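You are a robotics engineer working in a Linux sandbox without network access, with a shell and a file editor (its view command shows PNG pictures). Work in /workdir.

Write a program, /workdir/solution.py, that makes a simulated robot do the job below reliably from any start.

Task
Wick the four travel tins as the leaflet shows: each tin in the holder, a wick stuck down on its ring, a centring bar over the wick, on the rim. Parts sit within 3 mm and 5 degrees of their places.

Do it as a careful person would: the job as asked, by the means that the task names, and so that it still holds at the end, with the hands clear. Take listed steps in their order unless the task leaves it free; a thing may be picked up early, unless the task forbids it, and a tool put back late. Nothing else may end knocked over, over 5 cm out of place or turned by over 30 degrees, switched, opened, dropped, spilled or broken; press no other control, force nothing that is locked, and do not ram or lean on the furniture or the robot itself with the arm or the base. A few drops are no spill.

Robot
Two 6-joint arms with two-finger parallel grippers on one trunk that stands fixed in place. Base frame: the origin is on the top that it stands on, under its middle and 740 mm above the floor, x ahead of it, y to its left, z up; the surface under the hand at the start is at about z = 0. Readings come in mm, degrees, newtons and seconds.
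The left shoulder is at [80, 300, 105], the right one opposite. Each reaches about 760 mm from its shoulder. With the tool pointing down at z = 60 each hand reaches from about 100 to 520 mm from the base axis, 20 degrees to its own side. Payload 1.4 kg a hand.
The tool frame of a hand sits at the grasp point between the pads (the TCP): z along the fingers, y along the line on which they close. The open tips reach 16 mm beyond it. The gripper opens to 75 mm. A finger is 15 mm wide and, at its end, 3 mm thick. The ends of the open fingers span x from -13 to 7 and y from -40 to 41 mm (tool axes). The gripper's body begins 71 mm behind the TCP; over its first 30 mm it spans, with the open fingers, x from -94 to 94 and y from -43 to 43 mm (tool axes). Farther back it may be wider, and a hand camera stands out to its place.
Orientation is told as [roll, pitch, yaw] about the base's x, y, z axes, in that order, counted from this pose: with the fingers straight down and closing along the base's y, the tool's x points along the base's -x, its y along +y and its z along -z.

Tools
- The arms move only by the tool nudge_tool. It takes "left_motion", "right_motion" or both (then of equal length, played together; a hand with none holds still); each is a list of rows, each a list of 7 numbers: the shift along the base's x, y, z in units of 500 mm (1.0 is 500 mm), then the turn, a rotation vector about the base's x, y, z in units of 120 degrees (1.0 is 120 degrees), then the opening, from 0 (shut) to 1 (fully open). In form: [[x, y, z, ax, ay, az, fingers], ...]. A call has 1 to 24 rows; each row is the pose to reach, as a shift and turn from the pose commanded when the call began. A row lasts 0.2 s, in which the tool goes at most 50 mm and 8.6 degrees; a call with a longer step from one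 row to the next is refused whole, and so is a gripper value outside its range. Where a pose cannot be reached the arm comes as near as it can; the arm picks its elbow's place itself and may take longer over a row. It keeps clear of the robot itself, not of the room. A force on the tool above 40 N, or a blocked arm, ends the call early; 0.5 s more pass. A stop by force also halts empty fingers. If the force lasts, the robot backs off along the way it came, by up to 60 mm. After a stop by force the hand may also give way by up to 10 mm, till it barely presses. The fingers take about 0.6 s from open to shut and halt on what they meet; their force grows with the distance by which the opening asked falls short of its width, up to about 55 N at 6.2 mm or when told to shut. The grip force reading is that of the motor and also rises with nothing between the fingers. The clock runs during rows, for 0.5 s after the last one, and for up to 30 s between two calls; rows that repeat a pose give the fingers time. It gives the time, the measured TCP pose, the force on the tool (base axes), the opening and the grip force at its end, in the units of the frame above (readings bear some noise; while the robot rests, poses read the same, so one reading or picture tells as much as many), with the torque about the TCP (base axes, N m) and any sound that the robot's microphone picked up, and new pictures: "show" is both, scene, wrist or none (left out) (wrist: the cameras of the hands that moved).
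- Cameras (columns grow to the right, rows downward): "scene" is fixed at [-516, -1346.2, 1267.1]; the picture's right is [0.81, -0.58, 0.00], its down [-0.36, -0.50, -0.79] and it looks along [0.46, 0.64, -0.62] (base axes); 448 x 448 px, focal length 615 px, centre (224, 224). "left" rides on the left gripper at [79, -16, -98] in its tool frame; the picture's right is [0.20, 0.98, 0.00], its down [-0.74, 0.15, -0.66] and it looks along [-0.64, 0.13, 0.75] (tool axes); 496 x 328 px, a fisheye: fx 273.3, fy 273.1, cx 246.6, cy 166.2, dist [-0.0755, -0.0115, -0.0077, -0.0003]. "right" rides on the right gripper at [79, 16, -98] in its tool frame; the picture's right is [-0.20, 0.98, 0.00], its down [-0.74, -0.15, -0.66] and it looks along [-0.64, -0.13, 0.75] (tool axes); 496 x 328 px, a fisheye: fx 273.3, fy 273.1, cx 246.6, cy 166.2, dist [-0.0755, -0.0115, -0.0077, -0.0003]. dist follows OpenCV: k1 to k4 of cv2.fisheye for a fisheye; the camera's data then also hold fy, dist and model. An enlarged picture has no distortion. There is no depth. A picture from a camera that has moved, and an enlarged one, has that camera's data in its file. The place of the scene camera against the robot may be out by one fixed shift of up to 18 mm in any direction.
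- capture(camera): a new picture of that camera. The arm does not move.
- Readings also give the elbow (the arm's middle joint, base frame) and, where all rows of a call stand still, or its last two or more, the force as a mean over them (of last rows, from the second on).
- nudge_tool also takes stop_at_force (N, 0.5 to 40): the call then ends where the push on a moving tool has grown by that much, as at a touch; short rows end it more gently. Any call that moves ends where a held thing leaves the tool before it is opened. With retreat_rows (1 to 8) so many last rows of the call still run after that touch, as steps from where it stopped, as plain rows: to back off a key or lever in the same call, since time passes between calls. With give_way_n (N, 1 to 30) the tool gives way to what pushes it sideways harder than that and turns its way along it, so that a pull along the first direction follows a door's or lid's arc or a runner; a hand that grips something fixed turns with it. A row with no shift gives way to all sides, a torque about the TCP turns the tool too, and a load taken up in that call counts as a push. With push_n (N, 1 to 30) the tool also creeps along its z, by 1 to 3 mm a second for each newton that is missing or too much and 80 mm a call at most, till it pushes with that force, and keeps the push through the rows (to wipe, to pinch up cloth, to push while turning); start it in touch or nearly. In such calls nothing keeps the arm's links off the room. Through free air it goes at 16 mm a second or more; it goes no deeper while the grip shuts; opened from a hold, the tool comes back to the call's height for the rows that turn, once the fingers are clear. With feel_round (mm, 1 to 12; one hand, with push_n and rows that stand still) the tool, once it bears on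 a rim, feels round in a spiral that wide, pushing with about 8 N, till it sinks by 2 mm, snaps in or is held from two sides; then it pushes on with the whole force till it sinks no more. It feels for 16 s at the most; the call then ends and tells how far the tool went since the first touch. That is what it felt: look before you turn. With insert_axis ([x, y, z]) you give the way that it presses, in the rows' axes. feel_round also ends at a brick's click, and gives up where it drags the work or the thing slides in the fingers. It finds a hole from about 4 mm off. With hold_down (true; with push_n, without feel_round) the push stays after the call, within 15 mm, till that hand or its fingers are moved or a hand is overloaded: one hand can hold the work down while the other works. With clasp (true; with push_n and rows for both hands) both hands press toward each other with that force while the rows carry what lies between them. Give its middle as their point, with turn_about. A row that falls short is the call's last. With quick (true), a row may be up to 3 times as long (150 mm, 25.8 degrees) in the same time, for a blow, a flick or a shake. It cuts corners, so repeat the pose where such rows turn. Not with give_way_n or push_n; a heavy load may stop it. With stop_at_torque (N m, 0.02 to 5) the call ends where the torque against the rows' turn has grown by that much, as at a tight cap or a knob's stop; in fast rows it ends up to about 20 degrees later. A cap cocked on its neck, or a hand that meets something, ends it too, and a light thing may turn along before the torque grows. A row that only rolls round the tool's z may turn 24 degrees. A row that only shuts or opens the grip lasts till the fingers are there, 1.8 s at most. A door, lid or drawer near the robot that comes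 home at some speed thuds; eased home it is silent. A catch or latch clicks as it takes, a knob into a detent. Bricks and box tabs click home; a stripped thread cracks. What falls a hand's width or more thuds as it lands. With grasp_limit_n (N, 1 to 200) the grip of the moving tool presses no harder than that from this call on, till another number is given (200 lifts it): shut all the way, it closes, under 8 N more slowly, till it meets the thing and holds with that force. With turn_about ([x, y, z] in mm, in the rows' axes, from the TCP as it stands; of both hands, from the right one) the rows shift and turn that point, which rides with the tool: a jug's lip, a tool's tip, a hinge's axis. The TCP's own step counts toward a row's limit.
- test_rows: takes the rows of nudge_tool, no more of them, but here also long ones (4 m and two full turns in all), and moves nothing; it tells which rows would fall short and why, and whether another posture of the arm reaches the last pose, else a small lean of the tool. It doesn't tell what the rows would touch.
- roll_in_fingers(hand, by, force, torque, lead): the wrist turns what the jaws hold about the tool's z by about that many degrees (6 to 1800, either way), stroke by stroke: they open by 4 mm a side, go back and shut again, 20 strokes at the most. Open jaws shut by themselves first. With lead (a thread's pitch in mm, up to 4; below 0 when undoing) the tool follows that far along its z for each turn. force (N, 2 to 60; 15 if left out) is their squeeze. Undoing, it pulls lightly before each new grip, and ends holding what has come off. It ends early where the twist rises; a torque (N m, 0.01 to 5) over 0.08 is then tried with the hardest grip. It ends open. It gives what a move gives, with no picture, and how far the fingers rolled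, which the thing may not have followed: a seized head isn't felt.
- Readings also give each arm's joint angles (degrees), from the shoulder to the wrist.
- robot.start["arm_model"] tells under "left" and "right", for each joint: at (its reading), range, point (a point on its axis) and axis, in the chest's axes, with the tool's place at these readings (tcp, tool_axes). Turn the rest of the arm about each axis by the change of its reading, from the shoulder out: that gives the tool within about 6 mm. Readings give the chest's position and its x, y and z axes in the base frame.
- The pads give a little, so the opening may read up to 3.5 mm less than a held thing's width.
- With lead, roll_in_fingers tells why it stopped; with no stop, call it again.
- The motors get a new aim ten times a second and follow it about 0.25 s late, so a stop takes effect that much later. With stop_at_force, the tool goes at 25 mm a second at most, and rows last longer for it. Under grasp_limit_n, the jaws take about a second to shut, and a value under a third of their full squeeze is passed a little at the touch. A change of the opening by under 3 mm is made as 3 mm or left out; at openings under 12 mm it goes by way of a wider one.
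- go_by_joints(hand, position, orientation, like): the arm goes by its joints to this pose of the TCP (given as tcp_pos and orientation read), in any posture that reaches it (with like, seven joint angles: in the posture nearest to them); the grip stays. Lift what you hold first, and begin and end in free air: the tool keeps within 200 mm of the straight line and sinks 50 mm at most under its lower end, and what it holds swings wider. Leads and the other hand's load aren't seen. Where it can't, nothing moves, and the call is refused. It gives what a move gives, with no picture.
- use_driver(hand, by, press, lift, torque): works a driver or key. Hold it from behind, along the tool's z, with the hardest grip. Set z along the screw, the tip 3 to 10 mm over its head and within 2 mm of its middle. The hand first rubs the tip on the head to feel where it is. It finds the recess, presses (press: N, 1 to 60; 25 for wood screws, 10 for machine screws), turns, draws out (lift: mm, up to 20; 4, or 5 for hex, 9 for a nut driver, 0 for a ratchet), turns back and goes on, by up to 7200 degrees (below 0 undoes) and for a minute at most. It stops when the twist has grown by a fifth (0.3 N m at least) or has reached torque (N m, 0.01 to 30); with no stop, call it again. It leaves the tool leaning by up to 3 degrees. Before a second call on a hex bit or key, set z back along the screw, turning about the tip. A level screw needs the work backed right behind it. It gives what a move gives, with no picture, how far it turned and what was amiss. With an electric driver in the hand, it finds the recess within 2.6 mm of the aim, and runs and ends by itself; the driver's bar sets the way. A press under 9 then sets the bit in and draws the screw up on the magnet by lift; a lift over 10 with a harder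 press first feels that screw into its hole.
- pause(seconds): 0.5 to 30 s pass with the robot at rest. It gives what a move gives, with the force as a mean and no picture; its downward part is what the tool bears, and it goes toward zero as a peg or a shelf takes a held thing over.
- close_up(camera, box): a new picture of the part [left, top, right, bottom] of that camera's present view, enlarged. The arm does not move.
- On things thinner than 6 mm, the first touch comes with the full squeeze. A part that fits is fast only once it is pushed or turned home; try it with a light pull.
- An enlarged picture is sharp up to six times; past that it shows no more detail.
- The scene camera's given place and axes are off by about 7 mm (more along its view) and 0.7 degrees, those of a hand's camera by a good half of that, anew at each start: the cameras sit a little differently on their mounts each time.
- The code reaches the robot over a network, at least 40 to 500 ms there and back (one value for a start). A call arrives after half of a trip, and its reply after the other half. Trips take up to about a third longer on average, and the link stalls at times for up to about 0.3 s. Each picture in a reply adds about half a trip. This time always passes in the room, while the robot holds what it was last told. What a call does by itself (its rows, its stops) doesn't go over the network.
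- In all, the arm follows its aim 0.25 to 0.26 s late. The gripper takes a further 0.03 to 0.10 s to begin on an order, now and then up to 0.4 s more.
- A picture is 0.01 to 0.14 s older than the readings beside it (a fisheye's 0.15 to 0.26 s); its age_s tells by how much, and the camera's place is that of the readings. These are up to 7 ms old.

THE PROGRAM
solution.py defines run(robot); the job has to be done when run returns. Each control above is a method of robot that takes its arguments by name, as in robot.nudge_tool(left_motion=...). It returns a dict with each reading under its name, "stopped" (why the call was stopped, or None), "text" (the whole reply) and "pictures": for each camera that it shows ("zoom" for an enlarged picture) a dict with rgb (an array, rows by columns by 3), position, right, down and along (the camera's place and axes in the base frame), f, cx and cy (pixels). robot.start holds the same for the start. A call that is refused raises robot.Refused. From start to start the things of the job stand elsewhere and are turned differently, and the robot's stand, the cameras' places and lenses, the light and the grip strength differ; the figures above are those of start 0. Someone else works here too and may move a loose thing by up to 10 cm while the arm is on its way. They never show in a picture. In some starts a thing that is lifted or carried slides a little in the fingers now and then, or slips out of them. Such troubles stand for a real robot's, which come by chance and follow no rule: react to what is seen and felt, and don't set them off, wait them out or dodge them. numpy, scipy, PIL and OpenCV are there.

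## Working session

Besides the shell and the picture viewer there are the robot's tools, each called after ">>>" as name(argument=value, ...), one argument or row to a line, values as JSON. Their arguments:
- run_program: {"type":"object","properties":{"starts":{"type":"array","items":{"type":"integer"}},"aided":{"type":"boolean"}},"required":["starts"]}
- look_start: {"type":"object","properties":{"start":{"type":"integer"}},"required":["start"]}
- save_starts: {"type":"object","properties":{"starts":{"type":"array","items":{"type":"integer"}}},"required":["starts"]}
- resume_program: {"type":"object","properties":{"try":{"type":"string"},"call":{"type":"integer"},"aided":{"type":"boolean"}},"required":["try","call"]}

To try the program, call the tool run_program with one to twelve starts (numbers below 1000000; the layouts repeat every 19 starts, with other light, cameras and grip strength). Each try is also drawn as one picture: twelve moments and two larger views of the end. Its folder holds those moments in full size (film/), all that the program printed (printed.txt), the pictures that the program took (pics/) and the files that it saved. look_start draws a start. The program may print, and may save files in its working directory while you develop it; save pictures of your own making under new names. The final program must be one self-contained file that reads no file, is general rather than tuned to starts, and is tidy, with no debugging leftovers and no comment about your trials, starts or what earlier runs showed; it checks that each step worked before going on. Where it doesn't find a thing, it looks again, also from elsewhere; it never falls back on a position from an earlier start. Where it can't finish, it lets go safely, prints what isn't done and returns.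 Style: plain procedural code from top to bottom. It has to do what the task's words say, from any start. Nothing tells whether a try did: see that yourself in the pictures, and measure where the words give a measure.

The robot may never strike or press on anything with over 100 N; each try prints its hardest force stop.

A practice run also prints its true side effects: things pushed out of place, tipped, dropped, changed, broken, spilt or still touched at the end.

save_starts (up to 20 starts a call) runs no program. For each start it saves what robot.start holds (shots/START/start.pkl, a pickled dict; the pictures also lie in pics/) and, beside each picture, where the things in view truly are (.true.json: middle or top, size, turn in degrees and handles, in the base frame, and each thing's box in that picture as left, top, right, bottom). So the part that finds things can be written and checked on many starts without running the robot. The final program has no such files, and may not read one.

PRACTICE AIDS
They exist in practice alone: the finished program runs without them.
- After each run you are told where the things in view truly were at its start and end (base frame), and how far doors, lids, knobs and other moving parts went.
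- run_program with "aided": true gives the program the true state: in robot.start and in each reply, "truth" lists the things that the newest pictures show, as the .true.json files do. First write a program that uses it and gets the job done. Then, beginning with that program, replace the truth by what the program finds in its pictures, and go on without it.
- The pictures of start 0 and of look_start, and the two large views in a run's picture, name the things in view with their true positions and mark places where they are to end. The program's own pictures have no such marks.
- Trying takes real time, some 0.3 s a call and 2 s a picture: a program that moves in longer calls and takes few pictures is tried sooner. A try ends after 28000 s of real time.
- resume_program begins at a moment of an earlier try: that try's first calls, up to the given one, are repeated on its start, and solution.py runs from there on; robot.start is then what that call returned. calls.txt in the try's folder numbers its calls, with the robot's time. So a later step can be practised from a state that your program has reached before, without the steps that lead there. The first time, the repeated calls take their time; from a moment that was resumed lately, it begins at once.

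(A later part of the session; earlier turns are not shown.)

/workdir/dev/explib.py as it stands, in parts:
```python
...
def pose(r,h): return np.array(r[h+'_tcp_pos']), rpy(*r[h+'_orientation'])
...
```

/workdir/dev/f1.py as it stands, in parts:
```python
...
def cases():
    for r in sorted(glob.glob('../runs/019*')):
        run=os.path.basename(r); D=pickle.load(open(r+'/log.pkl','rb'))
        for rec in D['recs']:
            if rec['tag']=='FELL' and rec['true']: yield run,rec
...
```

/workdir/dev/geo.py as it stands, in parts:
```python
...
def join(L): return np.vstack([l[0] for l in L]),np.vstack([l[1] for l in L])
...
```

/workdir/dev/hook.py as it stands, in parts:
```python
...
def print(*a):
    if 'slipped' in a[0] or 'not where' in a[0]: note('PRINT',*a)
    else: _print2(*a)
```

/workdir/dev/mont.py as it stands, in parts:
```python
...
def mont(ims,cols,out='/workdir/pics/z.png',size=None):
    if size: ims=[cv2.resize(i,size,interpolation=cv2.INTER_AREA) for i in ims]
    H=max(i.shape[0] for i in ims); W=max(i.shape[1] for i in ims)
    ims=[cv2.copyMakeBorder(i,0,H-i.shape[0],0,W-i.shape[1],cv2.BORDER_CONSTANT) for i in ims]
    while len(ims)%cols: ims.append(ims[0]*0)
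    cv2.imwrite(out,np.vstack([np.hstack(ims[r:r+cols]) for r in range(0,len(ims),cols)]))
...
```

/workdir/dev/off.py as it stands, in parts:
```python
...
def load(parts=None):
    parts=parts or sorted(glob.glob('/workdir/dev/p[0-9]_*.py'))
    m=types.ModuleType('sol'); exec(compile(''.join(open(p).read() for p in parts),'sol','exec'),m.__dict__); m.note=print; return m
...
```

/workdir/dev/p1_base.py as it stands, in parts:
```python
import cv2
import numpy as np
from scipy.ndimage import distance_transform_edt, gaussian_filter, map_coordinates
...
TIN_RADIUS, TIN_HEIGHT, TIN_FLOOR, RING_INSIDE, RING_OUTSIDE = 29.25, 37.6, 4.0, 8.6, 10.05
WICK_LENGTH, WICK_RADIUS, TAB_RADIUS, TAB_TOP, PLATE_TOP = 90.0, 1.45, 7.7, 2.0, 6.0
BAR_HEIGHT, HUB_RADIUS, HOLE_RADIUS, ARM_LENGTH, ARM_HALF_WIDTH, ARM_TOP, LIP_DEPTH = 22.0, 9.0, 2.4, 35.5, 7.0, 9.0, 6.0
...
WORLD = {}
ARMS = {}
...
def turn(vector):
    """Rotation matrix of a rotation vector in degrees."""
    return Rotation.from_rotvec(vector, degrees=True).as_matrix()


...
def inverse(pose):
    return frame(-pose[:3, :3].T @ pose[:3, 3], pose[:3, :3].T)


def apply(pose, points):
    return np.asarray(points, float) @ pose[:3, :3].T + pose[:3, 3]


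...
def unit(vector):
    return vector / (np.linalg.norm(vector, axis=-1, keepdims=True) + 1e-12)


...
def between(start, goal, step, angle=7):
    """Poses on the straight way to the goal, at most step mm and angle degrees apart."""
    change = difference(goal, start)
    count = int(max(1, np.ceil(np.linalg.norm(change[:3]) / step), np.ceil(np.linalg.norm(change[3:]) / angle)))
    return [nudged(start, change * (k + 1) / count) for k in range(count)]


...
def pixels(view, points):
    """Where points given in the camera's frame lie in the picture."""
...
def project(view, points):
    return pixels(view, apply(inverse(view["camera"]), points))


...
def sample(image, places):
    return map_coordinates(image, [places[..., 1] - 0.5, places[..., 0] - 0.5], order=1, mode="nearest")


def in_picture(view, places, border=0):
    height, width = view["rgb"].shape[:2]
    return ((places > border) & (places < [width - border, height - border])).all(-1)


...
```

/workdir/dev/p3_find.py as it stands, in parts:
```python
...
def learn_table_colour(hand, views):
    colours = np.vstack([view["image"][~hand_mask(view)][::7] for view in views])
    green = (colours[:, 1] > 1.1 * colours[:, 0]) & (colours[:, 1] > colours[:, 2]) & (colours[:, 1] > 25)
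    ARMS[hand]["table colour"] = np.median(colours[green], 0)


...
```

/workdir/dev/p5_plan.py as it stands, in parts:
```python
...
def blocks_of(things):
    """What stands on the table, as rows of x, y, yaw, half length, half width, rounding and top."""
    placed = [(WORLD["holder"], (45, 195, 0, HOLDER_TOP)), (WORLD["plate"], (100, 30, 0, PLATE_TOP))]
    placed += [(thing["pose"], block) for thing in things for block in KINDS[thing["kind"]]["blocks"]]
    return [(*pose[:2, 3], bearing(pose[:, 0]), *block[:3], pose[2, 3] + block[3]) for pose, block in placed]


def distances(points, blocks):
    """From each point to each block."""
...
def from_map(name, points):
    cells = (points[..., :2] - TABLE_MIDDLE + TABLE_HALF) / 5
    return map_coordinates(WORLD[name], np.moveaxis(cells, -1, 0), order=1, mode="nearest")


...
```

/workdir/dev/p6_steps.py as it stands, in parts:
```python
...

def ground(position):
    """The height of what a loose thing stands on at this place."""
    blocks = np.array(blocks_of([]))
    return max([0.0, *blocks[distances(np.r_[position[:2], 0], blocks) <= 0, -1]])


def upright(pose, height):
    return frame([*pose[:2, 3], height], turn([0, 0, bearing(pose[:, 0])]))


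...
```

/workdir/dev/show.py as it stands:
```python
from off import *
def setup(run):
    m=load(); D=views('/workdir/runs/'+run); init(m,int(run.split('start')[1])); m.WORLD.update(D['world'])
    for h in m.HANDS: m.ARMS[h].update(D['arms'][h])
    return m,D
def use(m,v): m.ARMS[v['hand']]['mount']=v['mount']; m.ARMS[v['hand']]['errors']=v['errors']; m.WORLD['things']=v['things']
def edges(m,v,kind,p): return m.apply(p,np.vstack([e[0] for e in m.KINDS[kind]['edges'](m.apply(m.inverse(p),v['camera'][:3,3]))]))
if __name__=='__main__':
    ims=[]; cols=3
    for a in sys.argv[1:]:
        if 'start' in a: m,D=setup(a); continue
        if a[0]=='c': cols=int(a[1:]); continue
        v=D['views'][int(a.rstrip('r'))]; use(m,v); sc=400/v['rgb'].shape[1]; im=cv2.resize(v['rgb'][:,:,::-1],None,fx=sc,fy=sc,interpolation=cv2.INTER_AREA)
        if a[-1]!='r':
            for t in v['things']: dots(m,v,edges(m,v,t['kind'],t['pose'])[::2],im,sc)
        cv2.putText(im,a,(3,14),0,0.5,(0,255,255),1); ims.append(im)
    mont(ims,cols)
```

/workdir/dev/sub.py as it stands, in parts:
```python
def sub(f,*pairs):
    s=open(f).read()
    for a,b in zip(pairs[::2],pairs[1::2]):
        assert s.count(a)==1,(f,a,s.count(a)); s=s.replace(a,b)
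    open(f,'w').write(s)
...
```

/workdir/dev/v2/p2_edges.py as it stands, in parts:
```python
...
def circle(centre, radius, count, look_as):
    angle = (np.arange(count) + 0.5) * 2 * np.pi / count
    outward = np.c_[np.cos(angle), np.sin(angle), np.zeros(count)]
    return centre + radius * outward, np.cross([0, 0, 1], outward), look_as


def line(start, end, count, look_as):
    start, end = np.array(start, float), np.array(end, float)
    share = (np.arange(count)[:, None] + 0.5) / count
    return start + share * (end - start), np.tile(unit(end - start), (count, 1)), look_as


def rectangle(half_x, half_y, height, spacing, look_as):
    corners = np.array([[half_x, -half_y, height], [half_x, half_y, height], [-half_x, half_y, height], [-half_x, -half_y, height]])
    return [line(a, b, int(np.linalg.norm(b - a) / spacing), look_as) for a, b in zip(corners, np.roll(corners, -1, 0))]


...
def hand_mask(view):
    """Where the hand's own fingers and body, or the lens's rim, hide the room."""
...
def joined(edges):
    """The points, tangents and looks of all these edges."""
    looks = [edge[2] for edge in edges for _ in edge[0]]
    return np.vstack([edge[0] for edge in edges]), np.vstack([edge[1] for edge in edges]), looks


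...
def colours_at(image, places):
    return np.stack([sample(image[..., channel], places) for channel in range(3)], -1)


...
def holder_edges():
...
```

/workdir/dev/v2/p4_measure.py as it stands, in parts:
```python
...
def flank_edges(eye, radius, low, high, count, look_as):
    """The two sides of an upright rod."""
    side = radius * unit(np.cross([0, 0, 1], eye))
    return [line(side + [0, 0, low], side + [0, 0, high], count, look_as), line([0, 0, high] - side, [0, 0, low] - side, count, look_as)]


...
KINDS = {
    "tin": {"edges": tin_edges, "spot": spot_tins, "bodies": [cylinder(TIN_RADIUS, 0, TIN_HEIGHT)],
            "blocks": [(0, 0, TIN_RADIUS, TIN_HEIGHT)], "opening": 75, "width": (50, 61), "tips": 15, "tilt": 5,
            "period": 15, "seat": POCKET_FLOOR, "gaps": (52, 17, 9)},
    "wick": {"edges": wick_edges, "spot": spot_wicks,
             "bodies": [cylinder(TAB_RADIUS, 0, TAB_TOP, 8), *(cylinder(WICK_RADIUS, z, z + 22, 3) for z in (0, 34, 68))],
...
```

```bash
cd /workdir/dev; cat > p4_tumbled.py <<'E'


# ---------------------------------------------------------------- finding things however they lie

# Each kind as rods (radius, from z, to z), hollows of the same form, and bricks (lower and upper corner).
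SHAPES = {
    "tin": {"rods": [(TIN_RADIUS, 0, TIN_HEIGHT)], "hollows": [(TIN_RADIUS - 2, TIN_FLOOR, 60), (RING_INSIDE + 0.7, TIN_FLOOR, 60)], "bricks": []},
    "wick": {"rods": [(TAB_RADIUS, 0.5, 1.5), (WICK_RADIUS, TAB_TOP, WICK_LENGTH)], "hollows": [], "bricks": []},
    "bar": {"rods": [(HUB_RADIUS, LIP_DEPTH, BAR_HEIGHT)], "hollows": [(HOLE_RADIUS, BAR_HEIGHT, 60), (6.3, LIP_DEPTH, LIP_DEPTH)],
            "bricks": [((-ARM_LENGTH, -ARM_HALF_WIDTH, LIP_DEPTH), (ARM_LENGTH, ARM_HALF_WIDTH, ARM_TOP)),
                       *(((x, -ARM_HALF_WIDTH, 0), (x + 3, ARM_HALF_WIDTH, ARM_TOP)) for x in (-ARM_LENGTH, ARM_LENGTH - 3))]},
}
SIGHTS = unit(np.array([(np.sqrt(1 - z * z) * np.cos(2.4 * k), np.sqrt(1 - z * z) * np.sin(2.4 * k), z)
                        for k, z in enumerate(np.linspace(-0.998, 0.998, 400))]))


def is_solid(shape, points):
    """Which points lie well inside a shape."""
    radius, z = np.hypot(points[..., 0], points[..., 1]), points[..., 2]
    solid = np.zeros(z.shape, bool)
    for size, low, high in shape["rods"]:
        solid |= (radius < size - 0.2) & (z > low + 0.2) & (z < high - 0.2)
    for low, high in shape["bricks"]:
        solid |= ((points > np.add(low, 0.2)) & (points < np.add(high, -0.2))).all(-1)
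    for size, low, high in shape["hollows"]:
        solid &= (radius > size + 0.2) | (z < low - 0.2) | (z > high)
    return solid


def outlines(kind):
    """For each direction of sight, evenly chosen points of a kind's visible edges, and their tangents."""
    shape = SHAPES[kind]
    if "outlines" not in shape:
        ends = [(size, z) for size, *heights in shape["rods"] for z in heights] + [hollow[:2] for hollow in shape["hollows"]]
        edges = [circle([0, 0, z], size, int(5 * size ** 0.7), None) for size, z in ends]
        for corners in (np.array(list(product(*zip(*brick)))) for brick in shape["bricks"]):
            edges += [line(a, b, int(np.linalg.norm(b - a) / 3), None) for a, b in combinations(corners, 2) if (a != b).sum() == 1]
        shape["outlines"] = []
        for eye in 250 * SIGHTS:
            flanks = [edge for rod in shape["rods"] for edge in flank_edges(eye, *rod, int((rod[2] - rod[1]) / 2.5), None)]
            points, tangents, _ = joined(edges + flanks)
            hidden = is_solid(shape, points + unit(eye - points) * np.arange(0, 72, 1.2)[:, None, None]).any(0)
            chosen = np.flatnonzero(~hidden)[np.linspace(0, (~hidden).sum() - 1, 64).astype(int)]
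            shape["outlines"].append((points[chosen], tangents[chosen]))
        shape["outlines"] = np.array(shape["outlines"], np.float32)
    return shape["outlines"]


def outline_places(view, kind, poses, stride=1):
    """Where the edges of a thing at each of these poses lie in a picture, and their directions as doubled angles."""
    poses = (inverse(view["camera"]) @ poses).astype(np.float32)
    eyes = -np.einsum("nij,ni->nj", poses[:, :3, :3], poses[:, :3, 3])
    edges = outlines(kind)[(eyes @ SIGHTS.T).argmax(1), :, ::stride] @ poses[:, None, :3, :3].transpose(0, 1, 3, 2)
    points = edges[:, 0] + poses[:, None, :3, 3]
    places = pixels(view, points)
    along = (pixels(view, points + edges[:, 1]) - places) @ [1, 1j]
    return places, along ** 2 / (abs(along) ** 2 + 1e-9)


def strange_edges(view, kind, scale):
    """The picture's edges, as doubled angles, without those of the things that are known; and where it can show any."""
    logs = np.log(view["image"] + 10)
    field = -np.square(cv2.Sobel(logs, -1, 1, 0) + 1j * cv2.Sobel(logs, -1, 0, 1)).mean(-1)
    field *= np.tanh(abs(field) / 0.12) / (abs(field) + 1e-9)
    plate = rectangle(100, 30, PLATE_TOP, 1, None) + rectangle(97, 27, PLATE_TOP, 1, None) + rectangle(100, 30, 0, 1, None)
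    known = [project(view, apply(WORLD["plate"], joined(plate)[0])), project(view, apply(WORLD["holder"], joined(holder_edges())[0]))]
    known += [outline_places(view, thing["kind"], thing["pose"][None])[0][0] for thing in WORLD["things"]]
    explained = np.zeros(field.shape, np.uint8)
    for place in np.clip(np.vstack(known), -999, 999):
        cv2.circle(explained, (int(place[0]), int(place[1])), int(3.2 * scale), 1, -1)
    usable = ~hand_mask(view) & (explained == 0)
    logs = np.log((view["image"] + 3) / (ARMS[view["hand"]]["table colour"] + 3))
    orange = cv2.dilate((logs[..., 0] - logs[..., 1] > ORANGE).astype(np.uint8), np.ones((5, 5), np.uint8)) > 0
    return field * usable * (orange == (kind == "bar")), usable


ORANGE = 1.0


def blurred(field, blur):
    parts = cv2.GaussianBlur(np.dstack([field.real, field.imag]).astype(np.float32), (0, 0), blur) * np.hypot(1, blur)
    field = parts @ [1, 1j]
    return np.pad(field / np.maximum(1, abs(field)), 1)


def looked_up(image, places):
    """The values of a padded picture at these places."""
    columns, rows = np.moveaxis(np.clip(places + 1, 0, np.array(image.shape[::-1]) - 1).astype(np.int32), -1, 0)
    return image[rows, columns]


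def agreement(views, fields, kind, poses, stride):
    """For each pose, how well the thing's edges run along those of the pictures."""
    scores = []
    for view, field in zip(views, fields):
        places, directions = outline_places(view, kind, poses, stride)
        scores.append((looked_up(field, places) * directions.conj()).real.mean(1))
    return np.mean(scores, 0)


def climb(views, kind, poses, blurs):
    """Shake many poses, ever more finely, towards the pictures' edges. Gives the best one and its agreement."""
    rng = np.random.default_rng(0)
    body = np.vstack(KINDS[kind]["bodies"])
    middle = (body.min(0) + body.max(0)) / 2
    size = np.linalg.norm(body - middle, axis=1).max()
    scales = [view["f"] / np.linalg.norm(poses[:, :3, 3].mean(0) - view["camera"][:3, 3]) for view in views]
    edges = [strange_edges(view, kind, scale) for view, scale in zip(views, scales)]
    count = 400
    for blur in blurs:
        fields = [blurred(field, blur * scale) for (field, _), scale in zip(edges, scales)]
        stride = 2 if blur > 2 else 1
        scores = np.concatenate([agreement(views, fields, kind, part, stride) for part in np.array_split(poses, len(poses) // 5000 + 1)])
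        best = np.argsort(-scores)[:count]
        poses, scores = poses[best], scores[best]
        for _ in range(4):
            tries = 2400 // len(poses)
            changes = np.tile(np.eye(4), (tries * len(poses), 1, 1))
            steps = rng.normal(size=(len(changes), 6)) * blur * rng.choice([0.3, 0.7, 2], (len(changes), 6), p=[0.5, 0.4, 0.1])
            flips = np.eye(3)[0] * rng.choice([0, 90, 180, 270], (len(changes), 1), p=[0.85, 0.05, 0.05, 0.05])
            changes[:, :3, :3] = turn(np.degrees(steps[:, 3:] / size * [2 if kind == "bar" else 1, 1, 1])) @ turn(flips)
            changes[:, :3, 3] = steps[:, :3] + middle - changes[:, :3, :3] @ middle
            shaken = np.repeat(poses, tries, 0) @ changes
            gains = agreement(views, fields, kind, shaken, stride).reshape(len(poses), tries)
            better = gains.max(1) > scores
            poses[better] = shaken.reshape(len(poses), tries, 4, 4)[np.arange(len(poses)), gains.argmax(1)][better]
            scores = np.maximum(scores, gains.max(1))
        count = max(count // 2, 20)
    return poses[scores.argmax()], scores.max()


def find_lying(views, kind, place, reach):
    """The pose of a thing within a reach of a place, however it lies, and how well the pictures agree."""
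    rng = np.random.default_rng(0)
    count = 60000
    spots = np.r_[place[:2], 0] + rng.uniform(-reach, reach, (count, 3)) * [1, 1, 0]
    floor = ground(spots)
    lure = (from_map("clutter", spots) > -10) * 1.0
    for view in views:
        scale = view["f"] / np.linalg.norm(place - view["camera"][:3, 3])
        field, usable = strange_edges(view, kind, scale)
        density = np.where(hand_mask(view), 0.05, cv2.GaussianBlur(abs(field).astype(np.float32), (0, 0), 12 * scale) * scale)
        lure *= 0.01 + np.minimum(looked_up(np.pad(density, 1, constant_values=0.05), project(view, spots + (floor[:, None] + 15) * [0, 0, 1])), 0.1)
    chosen = rng.choice(count, count, p=lure / lure.sum())
    resting = np.array([turn([angle, 0, 0]) for angle in (0, 90, 180)])[rng.integers(3, size=count)]
    turns = turn(rng.normal(size=(count, 3)) * rng.choice([2, 15, 60], (count, 1))) @ turn(rng.uniform(0, 360, (count, 1)) * [0, 0, 1]) @ resting
    body = np.vstack(KINDS[kind]["bodies"])
    poses = np.tile(np.eye(4), (count, 1, 1))
    poses[:, :3, :3] = turns
    poses[:, :3, 3] = spots[chosen] - turns @ (body.min(0) + body.max(0)) / 2
    poses[:, 2, 3] = floor[chosen] - (turns[:, 2] @ body.T).min(1) + rng.uniform(-1, 1, count) * rng.choice([0, 16], count)
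    return climb(views, kind, poses, (4, 3, 2.2, 1.6, 1.2, 0.9))
E
cat > ed.py <<'E'
from sub import *
sub('p1_base.py','import cv2\n','from itertools import combinations, product\n\nimport cv2\n')
between('p6_steps.py','def ground(','def upright(','''def ground(places):
    """The height of what a loose thing stands on at each place."""
    blocks = np.array(blocks_of([]))
    return np.maximum(0, np.where(distances(places * [1, 1, 0], blocks) <= 0, blocks[:, -1], 0).max(-1))


''')
E
python3 ed.py
cat > f3.py <<'E'
from show import *
import os
from multiprocessing import Pool
def cases(pat='020'):
    for r in sorted(glob.glob(f'../runs/{pat}*')):
        run=os.path.basename(r); D=pickle.load(open(r+'/log.pkl','rb'))
        for rec in D['recs']:
            if rec['tag']=='FELL' and rec['true']: rec.pop('truth'); yield run,rec
_c={}
def prep(run):
    if _c.get('run')!=run:
        sh=_c['m'].SHAPES if 'm' in _c else None
        _c['m'],_c['D']=setup(run); _c['run']=run
        if sh: _c['m'].SHAPES=sh
    return _c['m'],_c['D']
def crop(m,v,kind,pose,c,txt,n=150):
    q=m.project(v,c); h=v['f']/np.linalg.norm(c-v['camera'][:3,3])*60; s=n/2/h
    im=cv2.warpAffine(np.ascontiguousarray(v['rgb'][:,:,::-1]),np.array([[s,0,n/2-(q[0]-.5)*s],[0,s,n/2-(q[1]-.5)*s]]),(n,n))
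    for p in (m.outline_places(v,kind,pose[None])[0][0]-q)*s+n/2:
        if abs(p).max()<999: cv2.circle(im,(int(p[0]*16),int(p[1]*16)),10,(255,0,255),-1,cv2.LINE_AA,4)
    cv2.putText(im,txt,(2,11),0,0.38,(0,255,255),1); return im
def one(a):
    run,rec=a; m,D=prep(run); t=rec['true']; kind=rec['kind']; close=MODE=='close'
    V=[D['views'][i] for i in rec['close' if close else 'views']]; use(m,V[0]); t0=time.time()
    p,s=m.find_lying(V,kind,t['mine']+[4,-3,0] if close else rec['place']*[1,1,0],25 if close else 150)
    b=np.vstack(m.KINDS[kind]['bodies']); c=m.apply(p,(b.min(0)+b.max(0))/2); tilt=np.degrees(np.arccos(np.clip(p[2,2],-1,1)))
    d=np.linalg.norm(c-t['mine']); ok=d<8 and abs(tilt-t['tilt'])<12
    return ok,f"{run[-2:]}/{rec['views'][0]} {kind} t{t['tilt']}>{tilt:.0f} d{d:.0f} s{s:.2f}{'' if ok else ' BAD'}",[crop(m,v,kind,p,t['mine'],f"{run[-2:]}/{rec['views'][0]} {s:.2f}") for v in V],time.time()-t0
if __name__=='__main__':
    MODE=sys.argv[1]; C=[(r,c) for r,c in cases(sys.argv[3] if len(sys.argv)>3 else '020') if c['kind'] in sys.argv[2] and (MODE!='close' or c['close'])]
    with Pool(2) as P: R=P.map(one,C,chunksize=max(1,len(C)//4))
    print(' | '.join(r[1] for r in R)); print(sum(r[0] for r in R),'of',len(R),'time',np.median([r[3] for r in R]))
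    ims=[i for r in R if not r[0] for i in r[2]][:64]
    if ims: mont(ims,8)
E
export OMP_NUM_THREADS=1 OPENBLAS_NUM_THREADS=1; time python3 f3.py close tinbarwick
```

```text
27/71 wick t90>89 d2 s0.55 | 27/91 bar t135>135 d1 s0.44 | 27/106 bar t180>178 d1 s0.33 | 29/58 tin t22>159 d1 s0.81 BAD | 29/74 wick t105>104 d1 s0.74 | 29/85 wick t48>48 d1 s0.52 | 29/95 wick t52>57 d13 s0.54 BAD | 31/68 wick t88>90 d3 s0.46 | 33/28 tin t14>14 d2 s0.55 | 33/61 tin t81>80 d1 s0.48 | 33/87 bar t90>87 d4 s0.52 | 33/104 bar t90>87 d2 s0.55 | 34/97 bar t123>123 d1 s0.31 | 35/74 wick t86>84 d1 s0.55 | 35/89 bar t180>176 d1 s0.37 | 35/117 bar t179>178 d2 s0.27 | 36/92 bar t180>178 d2 s0.41 | 36/125 bar t90>88 d2 s0.25 | 37/63 tin t26>154 d2 s0.86 BAD | 37/89 bar t180>178 d2 s0.41 | 37/99 bar t180>174 d1 s0.41
18 of 21 time 3.5985608100891113
real	0m47.413s
user	1m28.905s
sys	0m2.169s
```

```bash
cd /workdir/dev; export OMP_NUM_THREADS=1 OPENBLAS_NUM_THREADS=1; cp ../pics/z.png ../pics/z1.png; time python3 f3.py wide tinbarwick
```

```text
27/60 wick t0>2 d3 s0.54 | 27/71 wick t90>100 d234 s0.53 BAD | 27/91 bar t135>124 d1 s0.30 | 27/106 bar t180>178 d2 s0.29 | 29/28 tin t0>178 d3 s0.77 BAD | 29/58 tin t22>20 d1 s0.63 | 29/74 wick t105>106 d2 s0.63 | 29/85 wick t48>95 d188 s0.55 BAD | 29/95 wick t52>85 d233 s0.49 BAD | 29/105 bar t0>171 d7 s0.20 BAD | 31/36 tin t0>178 d3 s0.84 BAD | 31/68 wick t88>95 d139 s0.55 BAD | 31/79 wick t0>113 d198 s0.49 BAD | 33/28 tin t14>124 d107 s0.61 BAD | 33/38 tin t0>179 d2 s0.75 BAD | 33/61 tin t81>147 d152 s0.47 BAD | 33/81 bar t0>5 d2 s0.27 | 33/87 bar t90>83 d1 s0.46 | 33/97 bar t0>127 d46 s0.26 BAD | 33/104 bar t90>87 d2 s0.46 | 34/27 tin t0>1 d2 s0.66 | 34/41 tin t0>178 d2 s0.83 BAD | 34/63 tin t0>178 d3 s0.74 BAD | 34/97 bar t123>126 d0 s0.34 |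 34/107 bar t0>6 d2 s0.22 | 35/36 tin t0>173 d1051 s0.33 BAD | 35/50 tin t0>179 d1 s0.84 BAD | 35/74 wick t86>91 d135 s0.56 BAD | 35/89 bar t180>179 d1 s0.28 | 35/104 bar t0>80 d6 s0.12 BAD | 35/111 bar t0>14 d5 s0.20 BAD | 35/117 bar t179>170 d2 s0.15 | 36/36 tin t0>3 d7 s0.82 | 36/86 bar t0>144 d11 s0.25 BAD | 36/92 bar t180>142 d13 s0.21 BAD | 36/103 bar t0>147 d10 s0.23 BAD | 36/125 bar t90>132 d19 s0.22 BAD | 37/36 tin t0>0 d2 s0.61 | 37/42 tin t0>177 d4 s0.79 BAD | 37/63 tin t26>155 d3 s0.55 BAD | 37/89 bar t180>171 d1 s0.30 | 37/99 bar t180>162 d2 s0.32 BAD | 37/110 bar t0>177 d77 s0.16 BAD | 37/117 bar t0>134 d78 s0.16 BAD
16 of 44 time 3.853564739227295
real	1m34.790s
user	3m4.805s
sys	0m2.035s
```

View /workdir/pics/z1.png

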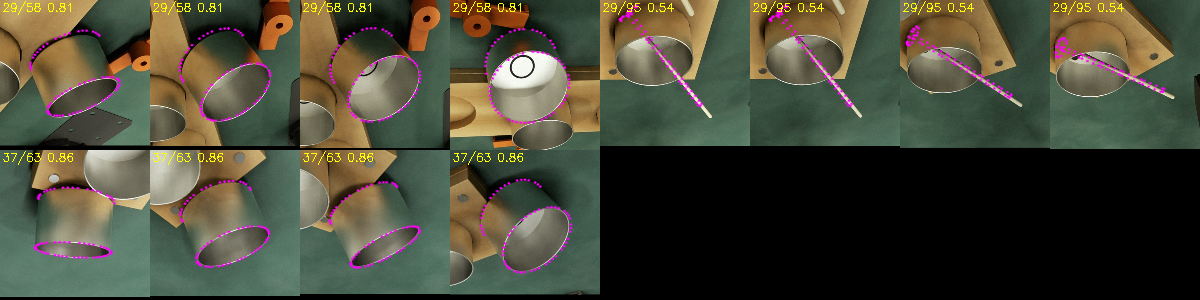

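View /workdir/pics/z.png

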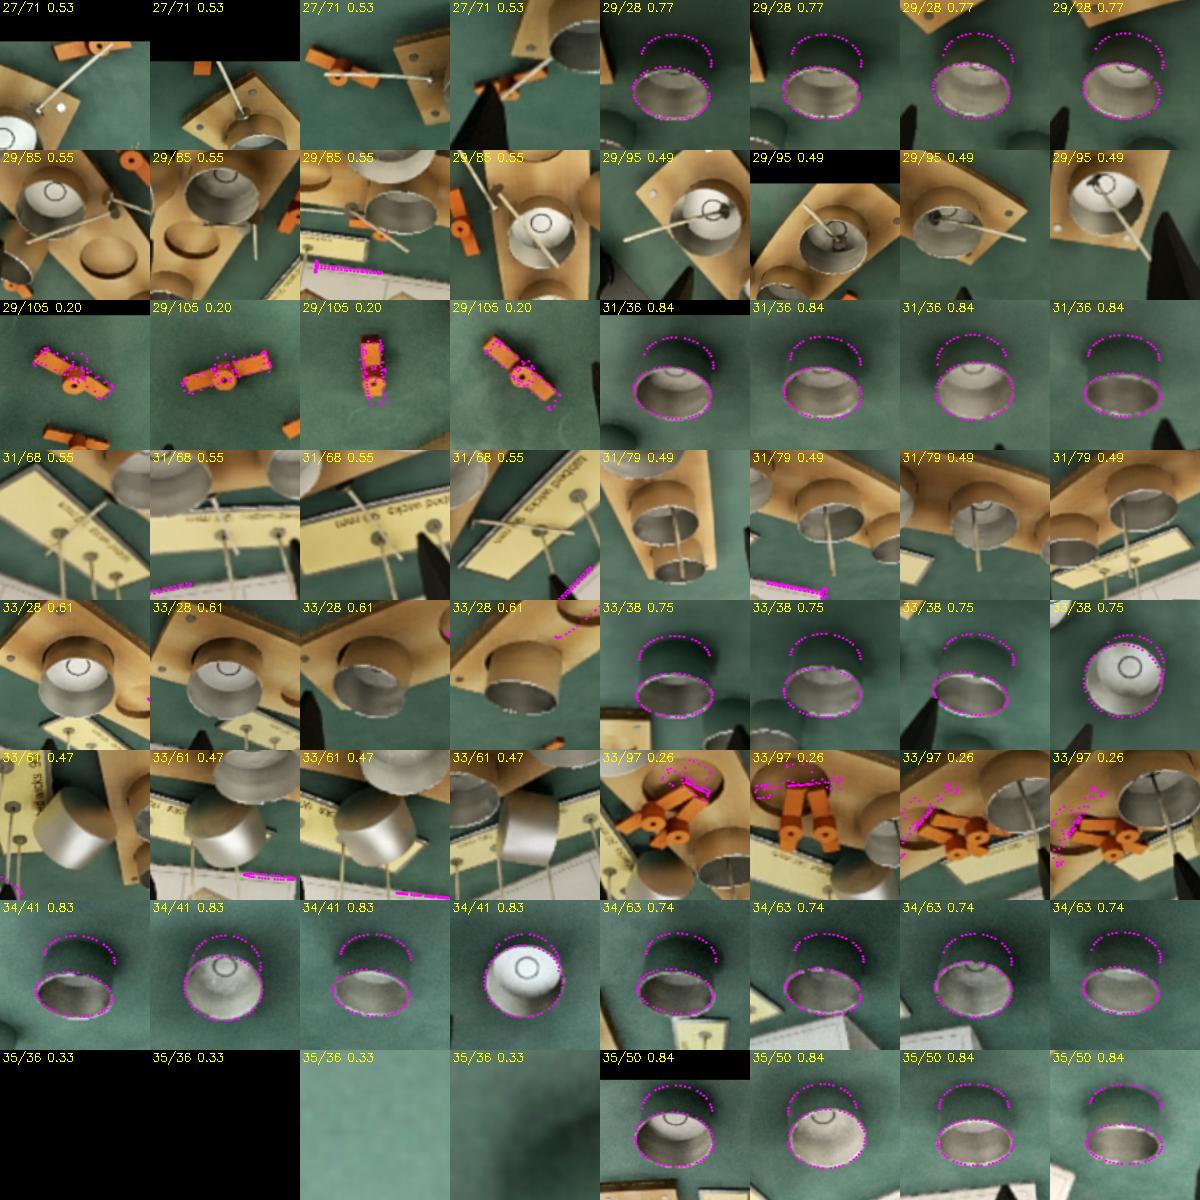

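```bash
cd /workdir/dev; cat > f4.py <<'E'
from f3 import *
ims=[]
for run,rec in cases():
    key=f"{run[-2:]}/{rec['views'][0]}"
    if key not in sys.argv[1:]: continue
    m,D=prep(run); v=D['views'][rec['views'][0]]; use(m,v); sc=v['f']/np.linalg.norm(rec['true']['mine']-v['camera'][:3,3])
    logs=np.log((v['image']+3)/(m.ARMS[v['hand']]['table colour']+3))
    r=logs[...,0]-logs[...,1]
    k=cv2.getStructuringElement(cv2.MORPH_ELLIPSE,(int(3*sc)*2+1,)*2)
    th=cv2.morphologyEx(logs[...,2].astype(np.float32),cv2.MORPH_TOPHAT,k)
    g=lambda a:cv2.applyColorMap(np.clip(a*255,0,255).astype(np.uint8),cv2.COLORMAP_TURBO)
    ims+=[cv2.resize(i,(400,264)) for i in (np.ascontiguousarray(v['rgb'][:,:,::-1]),g(r/2),g(th/0.8))]
mont(ims,3)
E
python3 f4.py 33/97 29/95 31/68 35/74 37/110
```

```text
(no output)
```

View /workdir/pics/z.png

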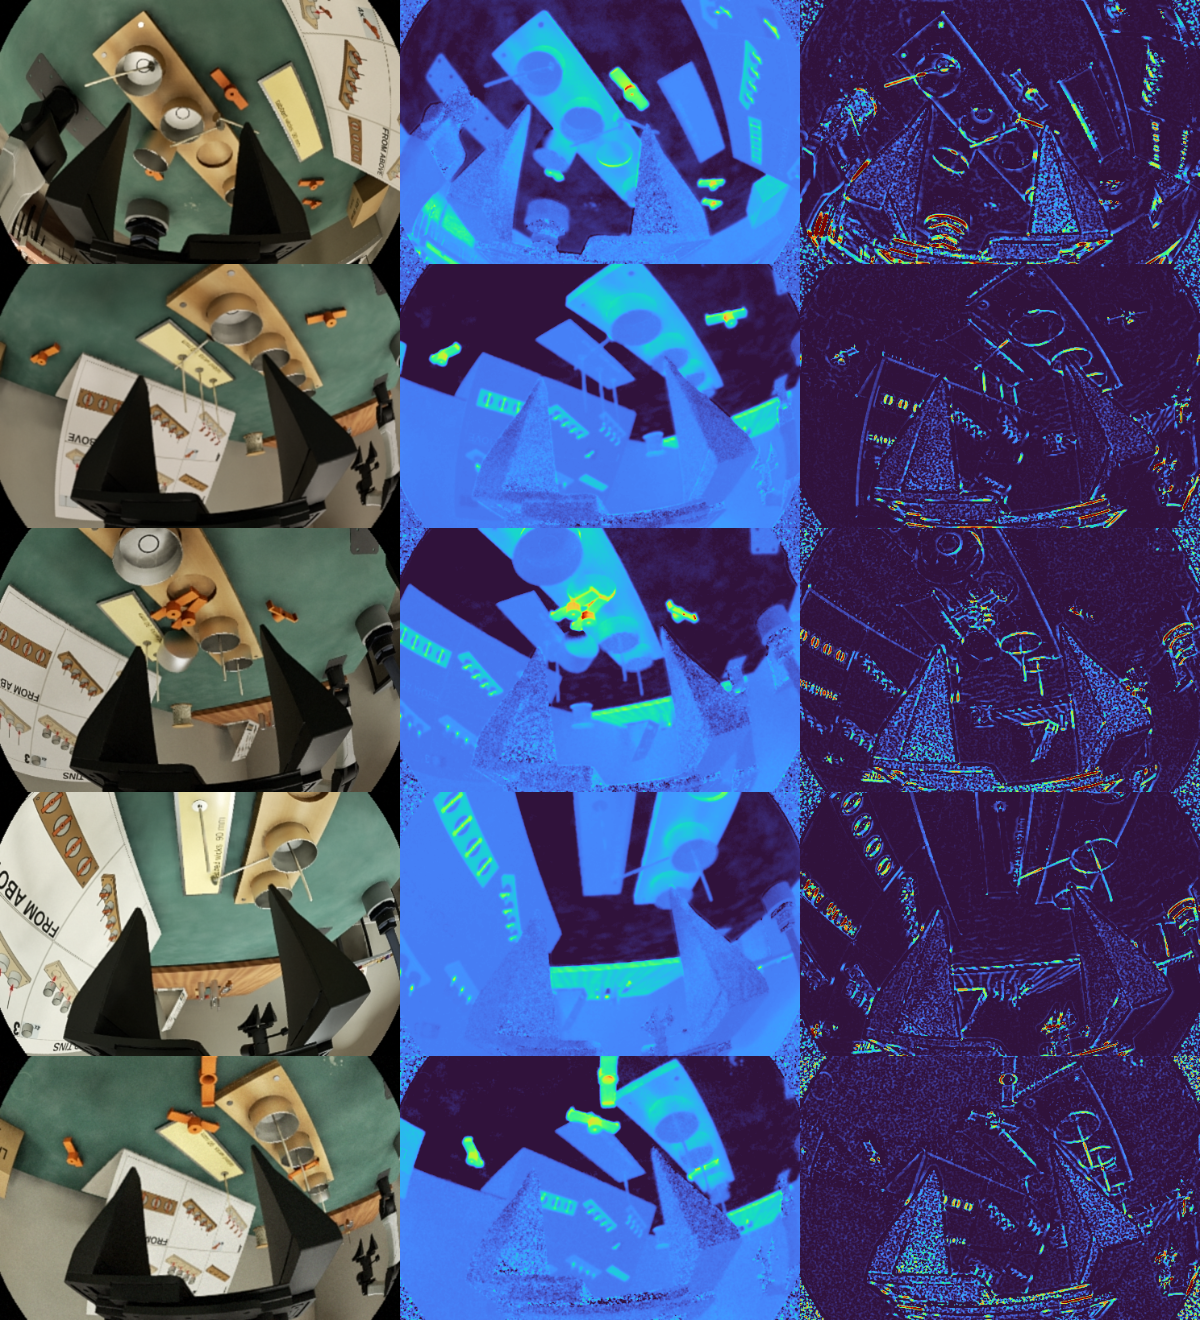

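```bash
cd /workdir/dev; cat > f5.py <<'E'
from show import *
import os
for r in sorted(glob.glob('../runs/01[8]*')+glob.glob('../runs/020*')):
    m,D=setup(os.path.basename(r)); B=[];W=[]
    for v in D['views'][26:]:
        use(m,v); logs=np.log((v['image']+3)/(m.ARMS[v['hand']]['table colour']+3)); hid=m.hand_mask(v)
        def S(P):
            q=m.project(v,P); ok=m.in_picture(v,q,3)&(m.sample(hid.astype(np.uint8),q)==0); c=m.colours_at(logs,q[ok]); return np.c_[c[:,0]-c[:,1],c[:,2]-c[:,1]]
        if v.get('model')=='fisheye': W.append(S(m.apply(m.WORLD['holder'],[(x,y,16) for x in(-40,40) for y in range(-170,171,20)])))
        for t in v['things']:
            if t['kind']=='bar' and 'grip' in t and v.get('model')!='fisheye': B.append(S(m.apply(t['pose'],[(x,0,9) for x in(-28,-20,20,28)]+[(5,0,22),(-5,0,22)])))
    B=np.vstack(B+[np.zeros((0,2))]);W=np.vstack(W)
    if len(B): print(r[-2:],'bar',np.percentile(B[:,0],[15,50,90]),np.median(B[:,1]).round(2),'wood',np.percentile(W[:,0],[50,90]),np.median(W[:,1]).round(2))
E
python3 f5.py
```

```text
05 bar [0.78 0.98 1.35] -0.84 wood [0.45 0.55] -0.26
71 bar [0.79 0.94 1.37] -0.83 wood [0.42 0.51] -0.22
72 bar [0.79 0.95 1.31] -0.87 wood [0.43 0.51] -0.24
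73 bar [0.73 0.93 1.45] -0.83 wood [0.37 0.48] -0.18
74 bar [0.86 1.03 1.36] -0.89 wood [0.46 0.55] -0.27
75 bar [0.83 0.99 1.31] -0.81 wood [0.45 0.52] -0.25
77 bar [0.66 0.92 1.29] -0.77 wood [0.37 0.44] -0.13
80 bar [0.82 1.03 1.47] -0.87 wood [0.41 0.53] -0.24
86 bar [0.77 0.99 1.41] -0.8 wood [0.42 0.5 ] -0.23
89 bar [0.8  0.93 1.43] -0.83 wood [0.44 0.52] -0.25
92 bar [0.73 0.88 1.35] -0.81 wood [0.4  0.49] -0.21
93 bar [0.74 0.98 1.36] -0.85 wood [0.42 0.51] -0.25
27 bar [0.88 1.05 1.38] -0.84 wood [0.44 0.53] -0.23
29 bar [0.81 0.96 1.38] -0.84 wood [0.45 0.54] -0.22
31 bar [0.83 0.95 1.38] -0.82 wood [0.43 0.51] -0.23
34 bar [0.72 1.02 1.25] -0.85 wood [0.4  0.48] -0.21
35 bar [0.66 0.77 1.24] -0.78 wood [0.41 0.47] -0.15
36 bar [0.66 0.79 1.11] -0.75 wood [0.39 0.46] -0.18
```

```bash
cd /workdir/dev; ls; cat build.sh; sh build.sh; wc -l p*_*.py dbg.py ../solution.py
```

```text
Tscene4.npy
build.sh
build_hook.sh
c1.py
c10.py
c11.py
c12.py
c13.py
c14.py
c15.py
c16.py
c17.py
c18.py
c2.py
c3.py
c4.py
c5.py
c6.py
c7.py
c8.py
c9.py
cal.pkl
comp_10_left.npy
comp_10_right.npy
comp_1_left.npy
comp_1_right.npy
comp_4_left.npy
comp_4_right.npy
dbg.py
e1.py
e2.py
e3.py
ed.py
explib.py
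f1.py
f2.py
f3.py
f4.py
f5.py
geo.py
hook.py
hook_data.py
kin.py
kinpart.py
m1.py
m2.py
m3.py
m4.py
m5.py
m6.py
m7.py
m8.py
m9.py
mont.py
off.py
old
p1_base.py
p2_edges.py
p3_find.py
p4_measure.py
p4_tumbled.py
p5_plan.py
p6_steps.py
r1.py
r2.py
show.py
su.py
sub.py
tr.py
truth.py
v1
v2
x0.py
x1.py
x2.py
cd /workdir/dev; cat p[0-9]_*.py dbg.py > ../solution.py; python3 -c "import ast;ast.parse(open('../solution.py').read())"; python3 -m pyflakes ../solution.py 2>/dev/null | grep -v redefinition
   410 p1_base.py
   219 p2_edges.py
   111 p3_find.py
   109 p4_measure.py
   152 p4_tumbled.py
   252 p5_plan.py
   473 p6_steps.py
    35 dbg.py
  1761 ../solution.py
  3522 total
```

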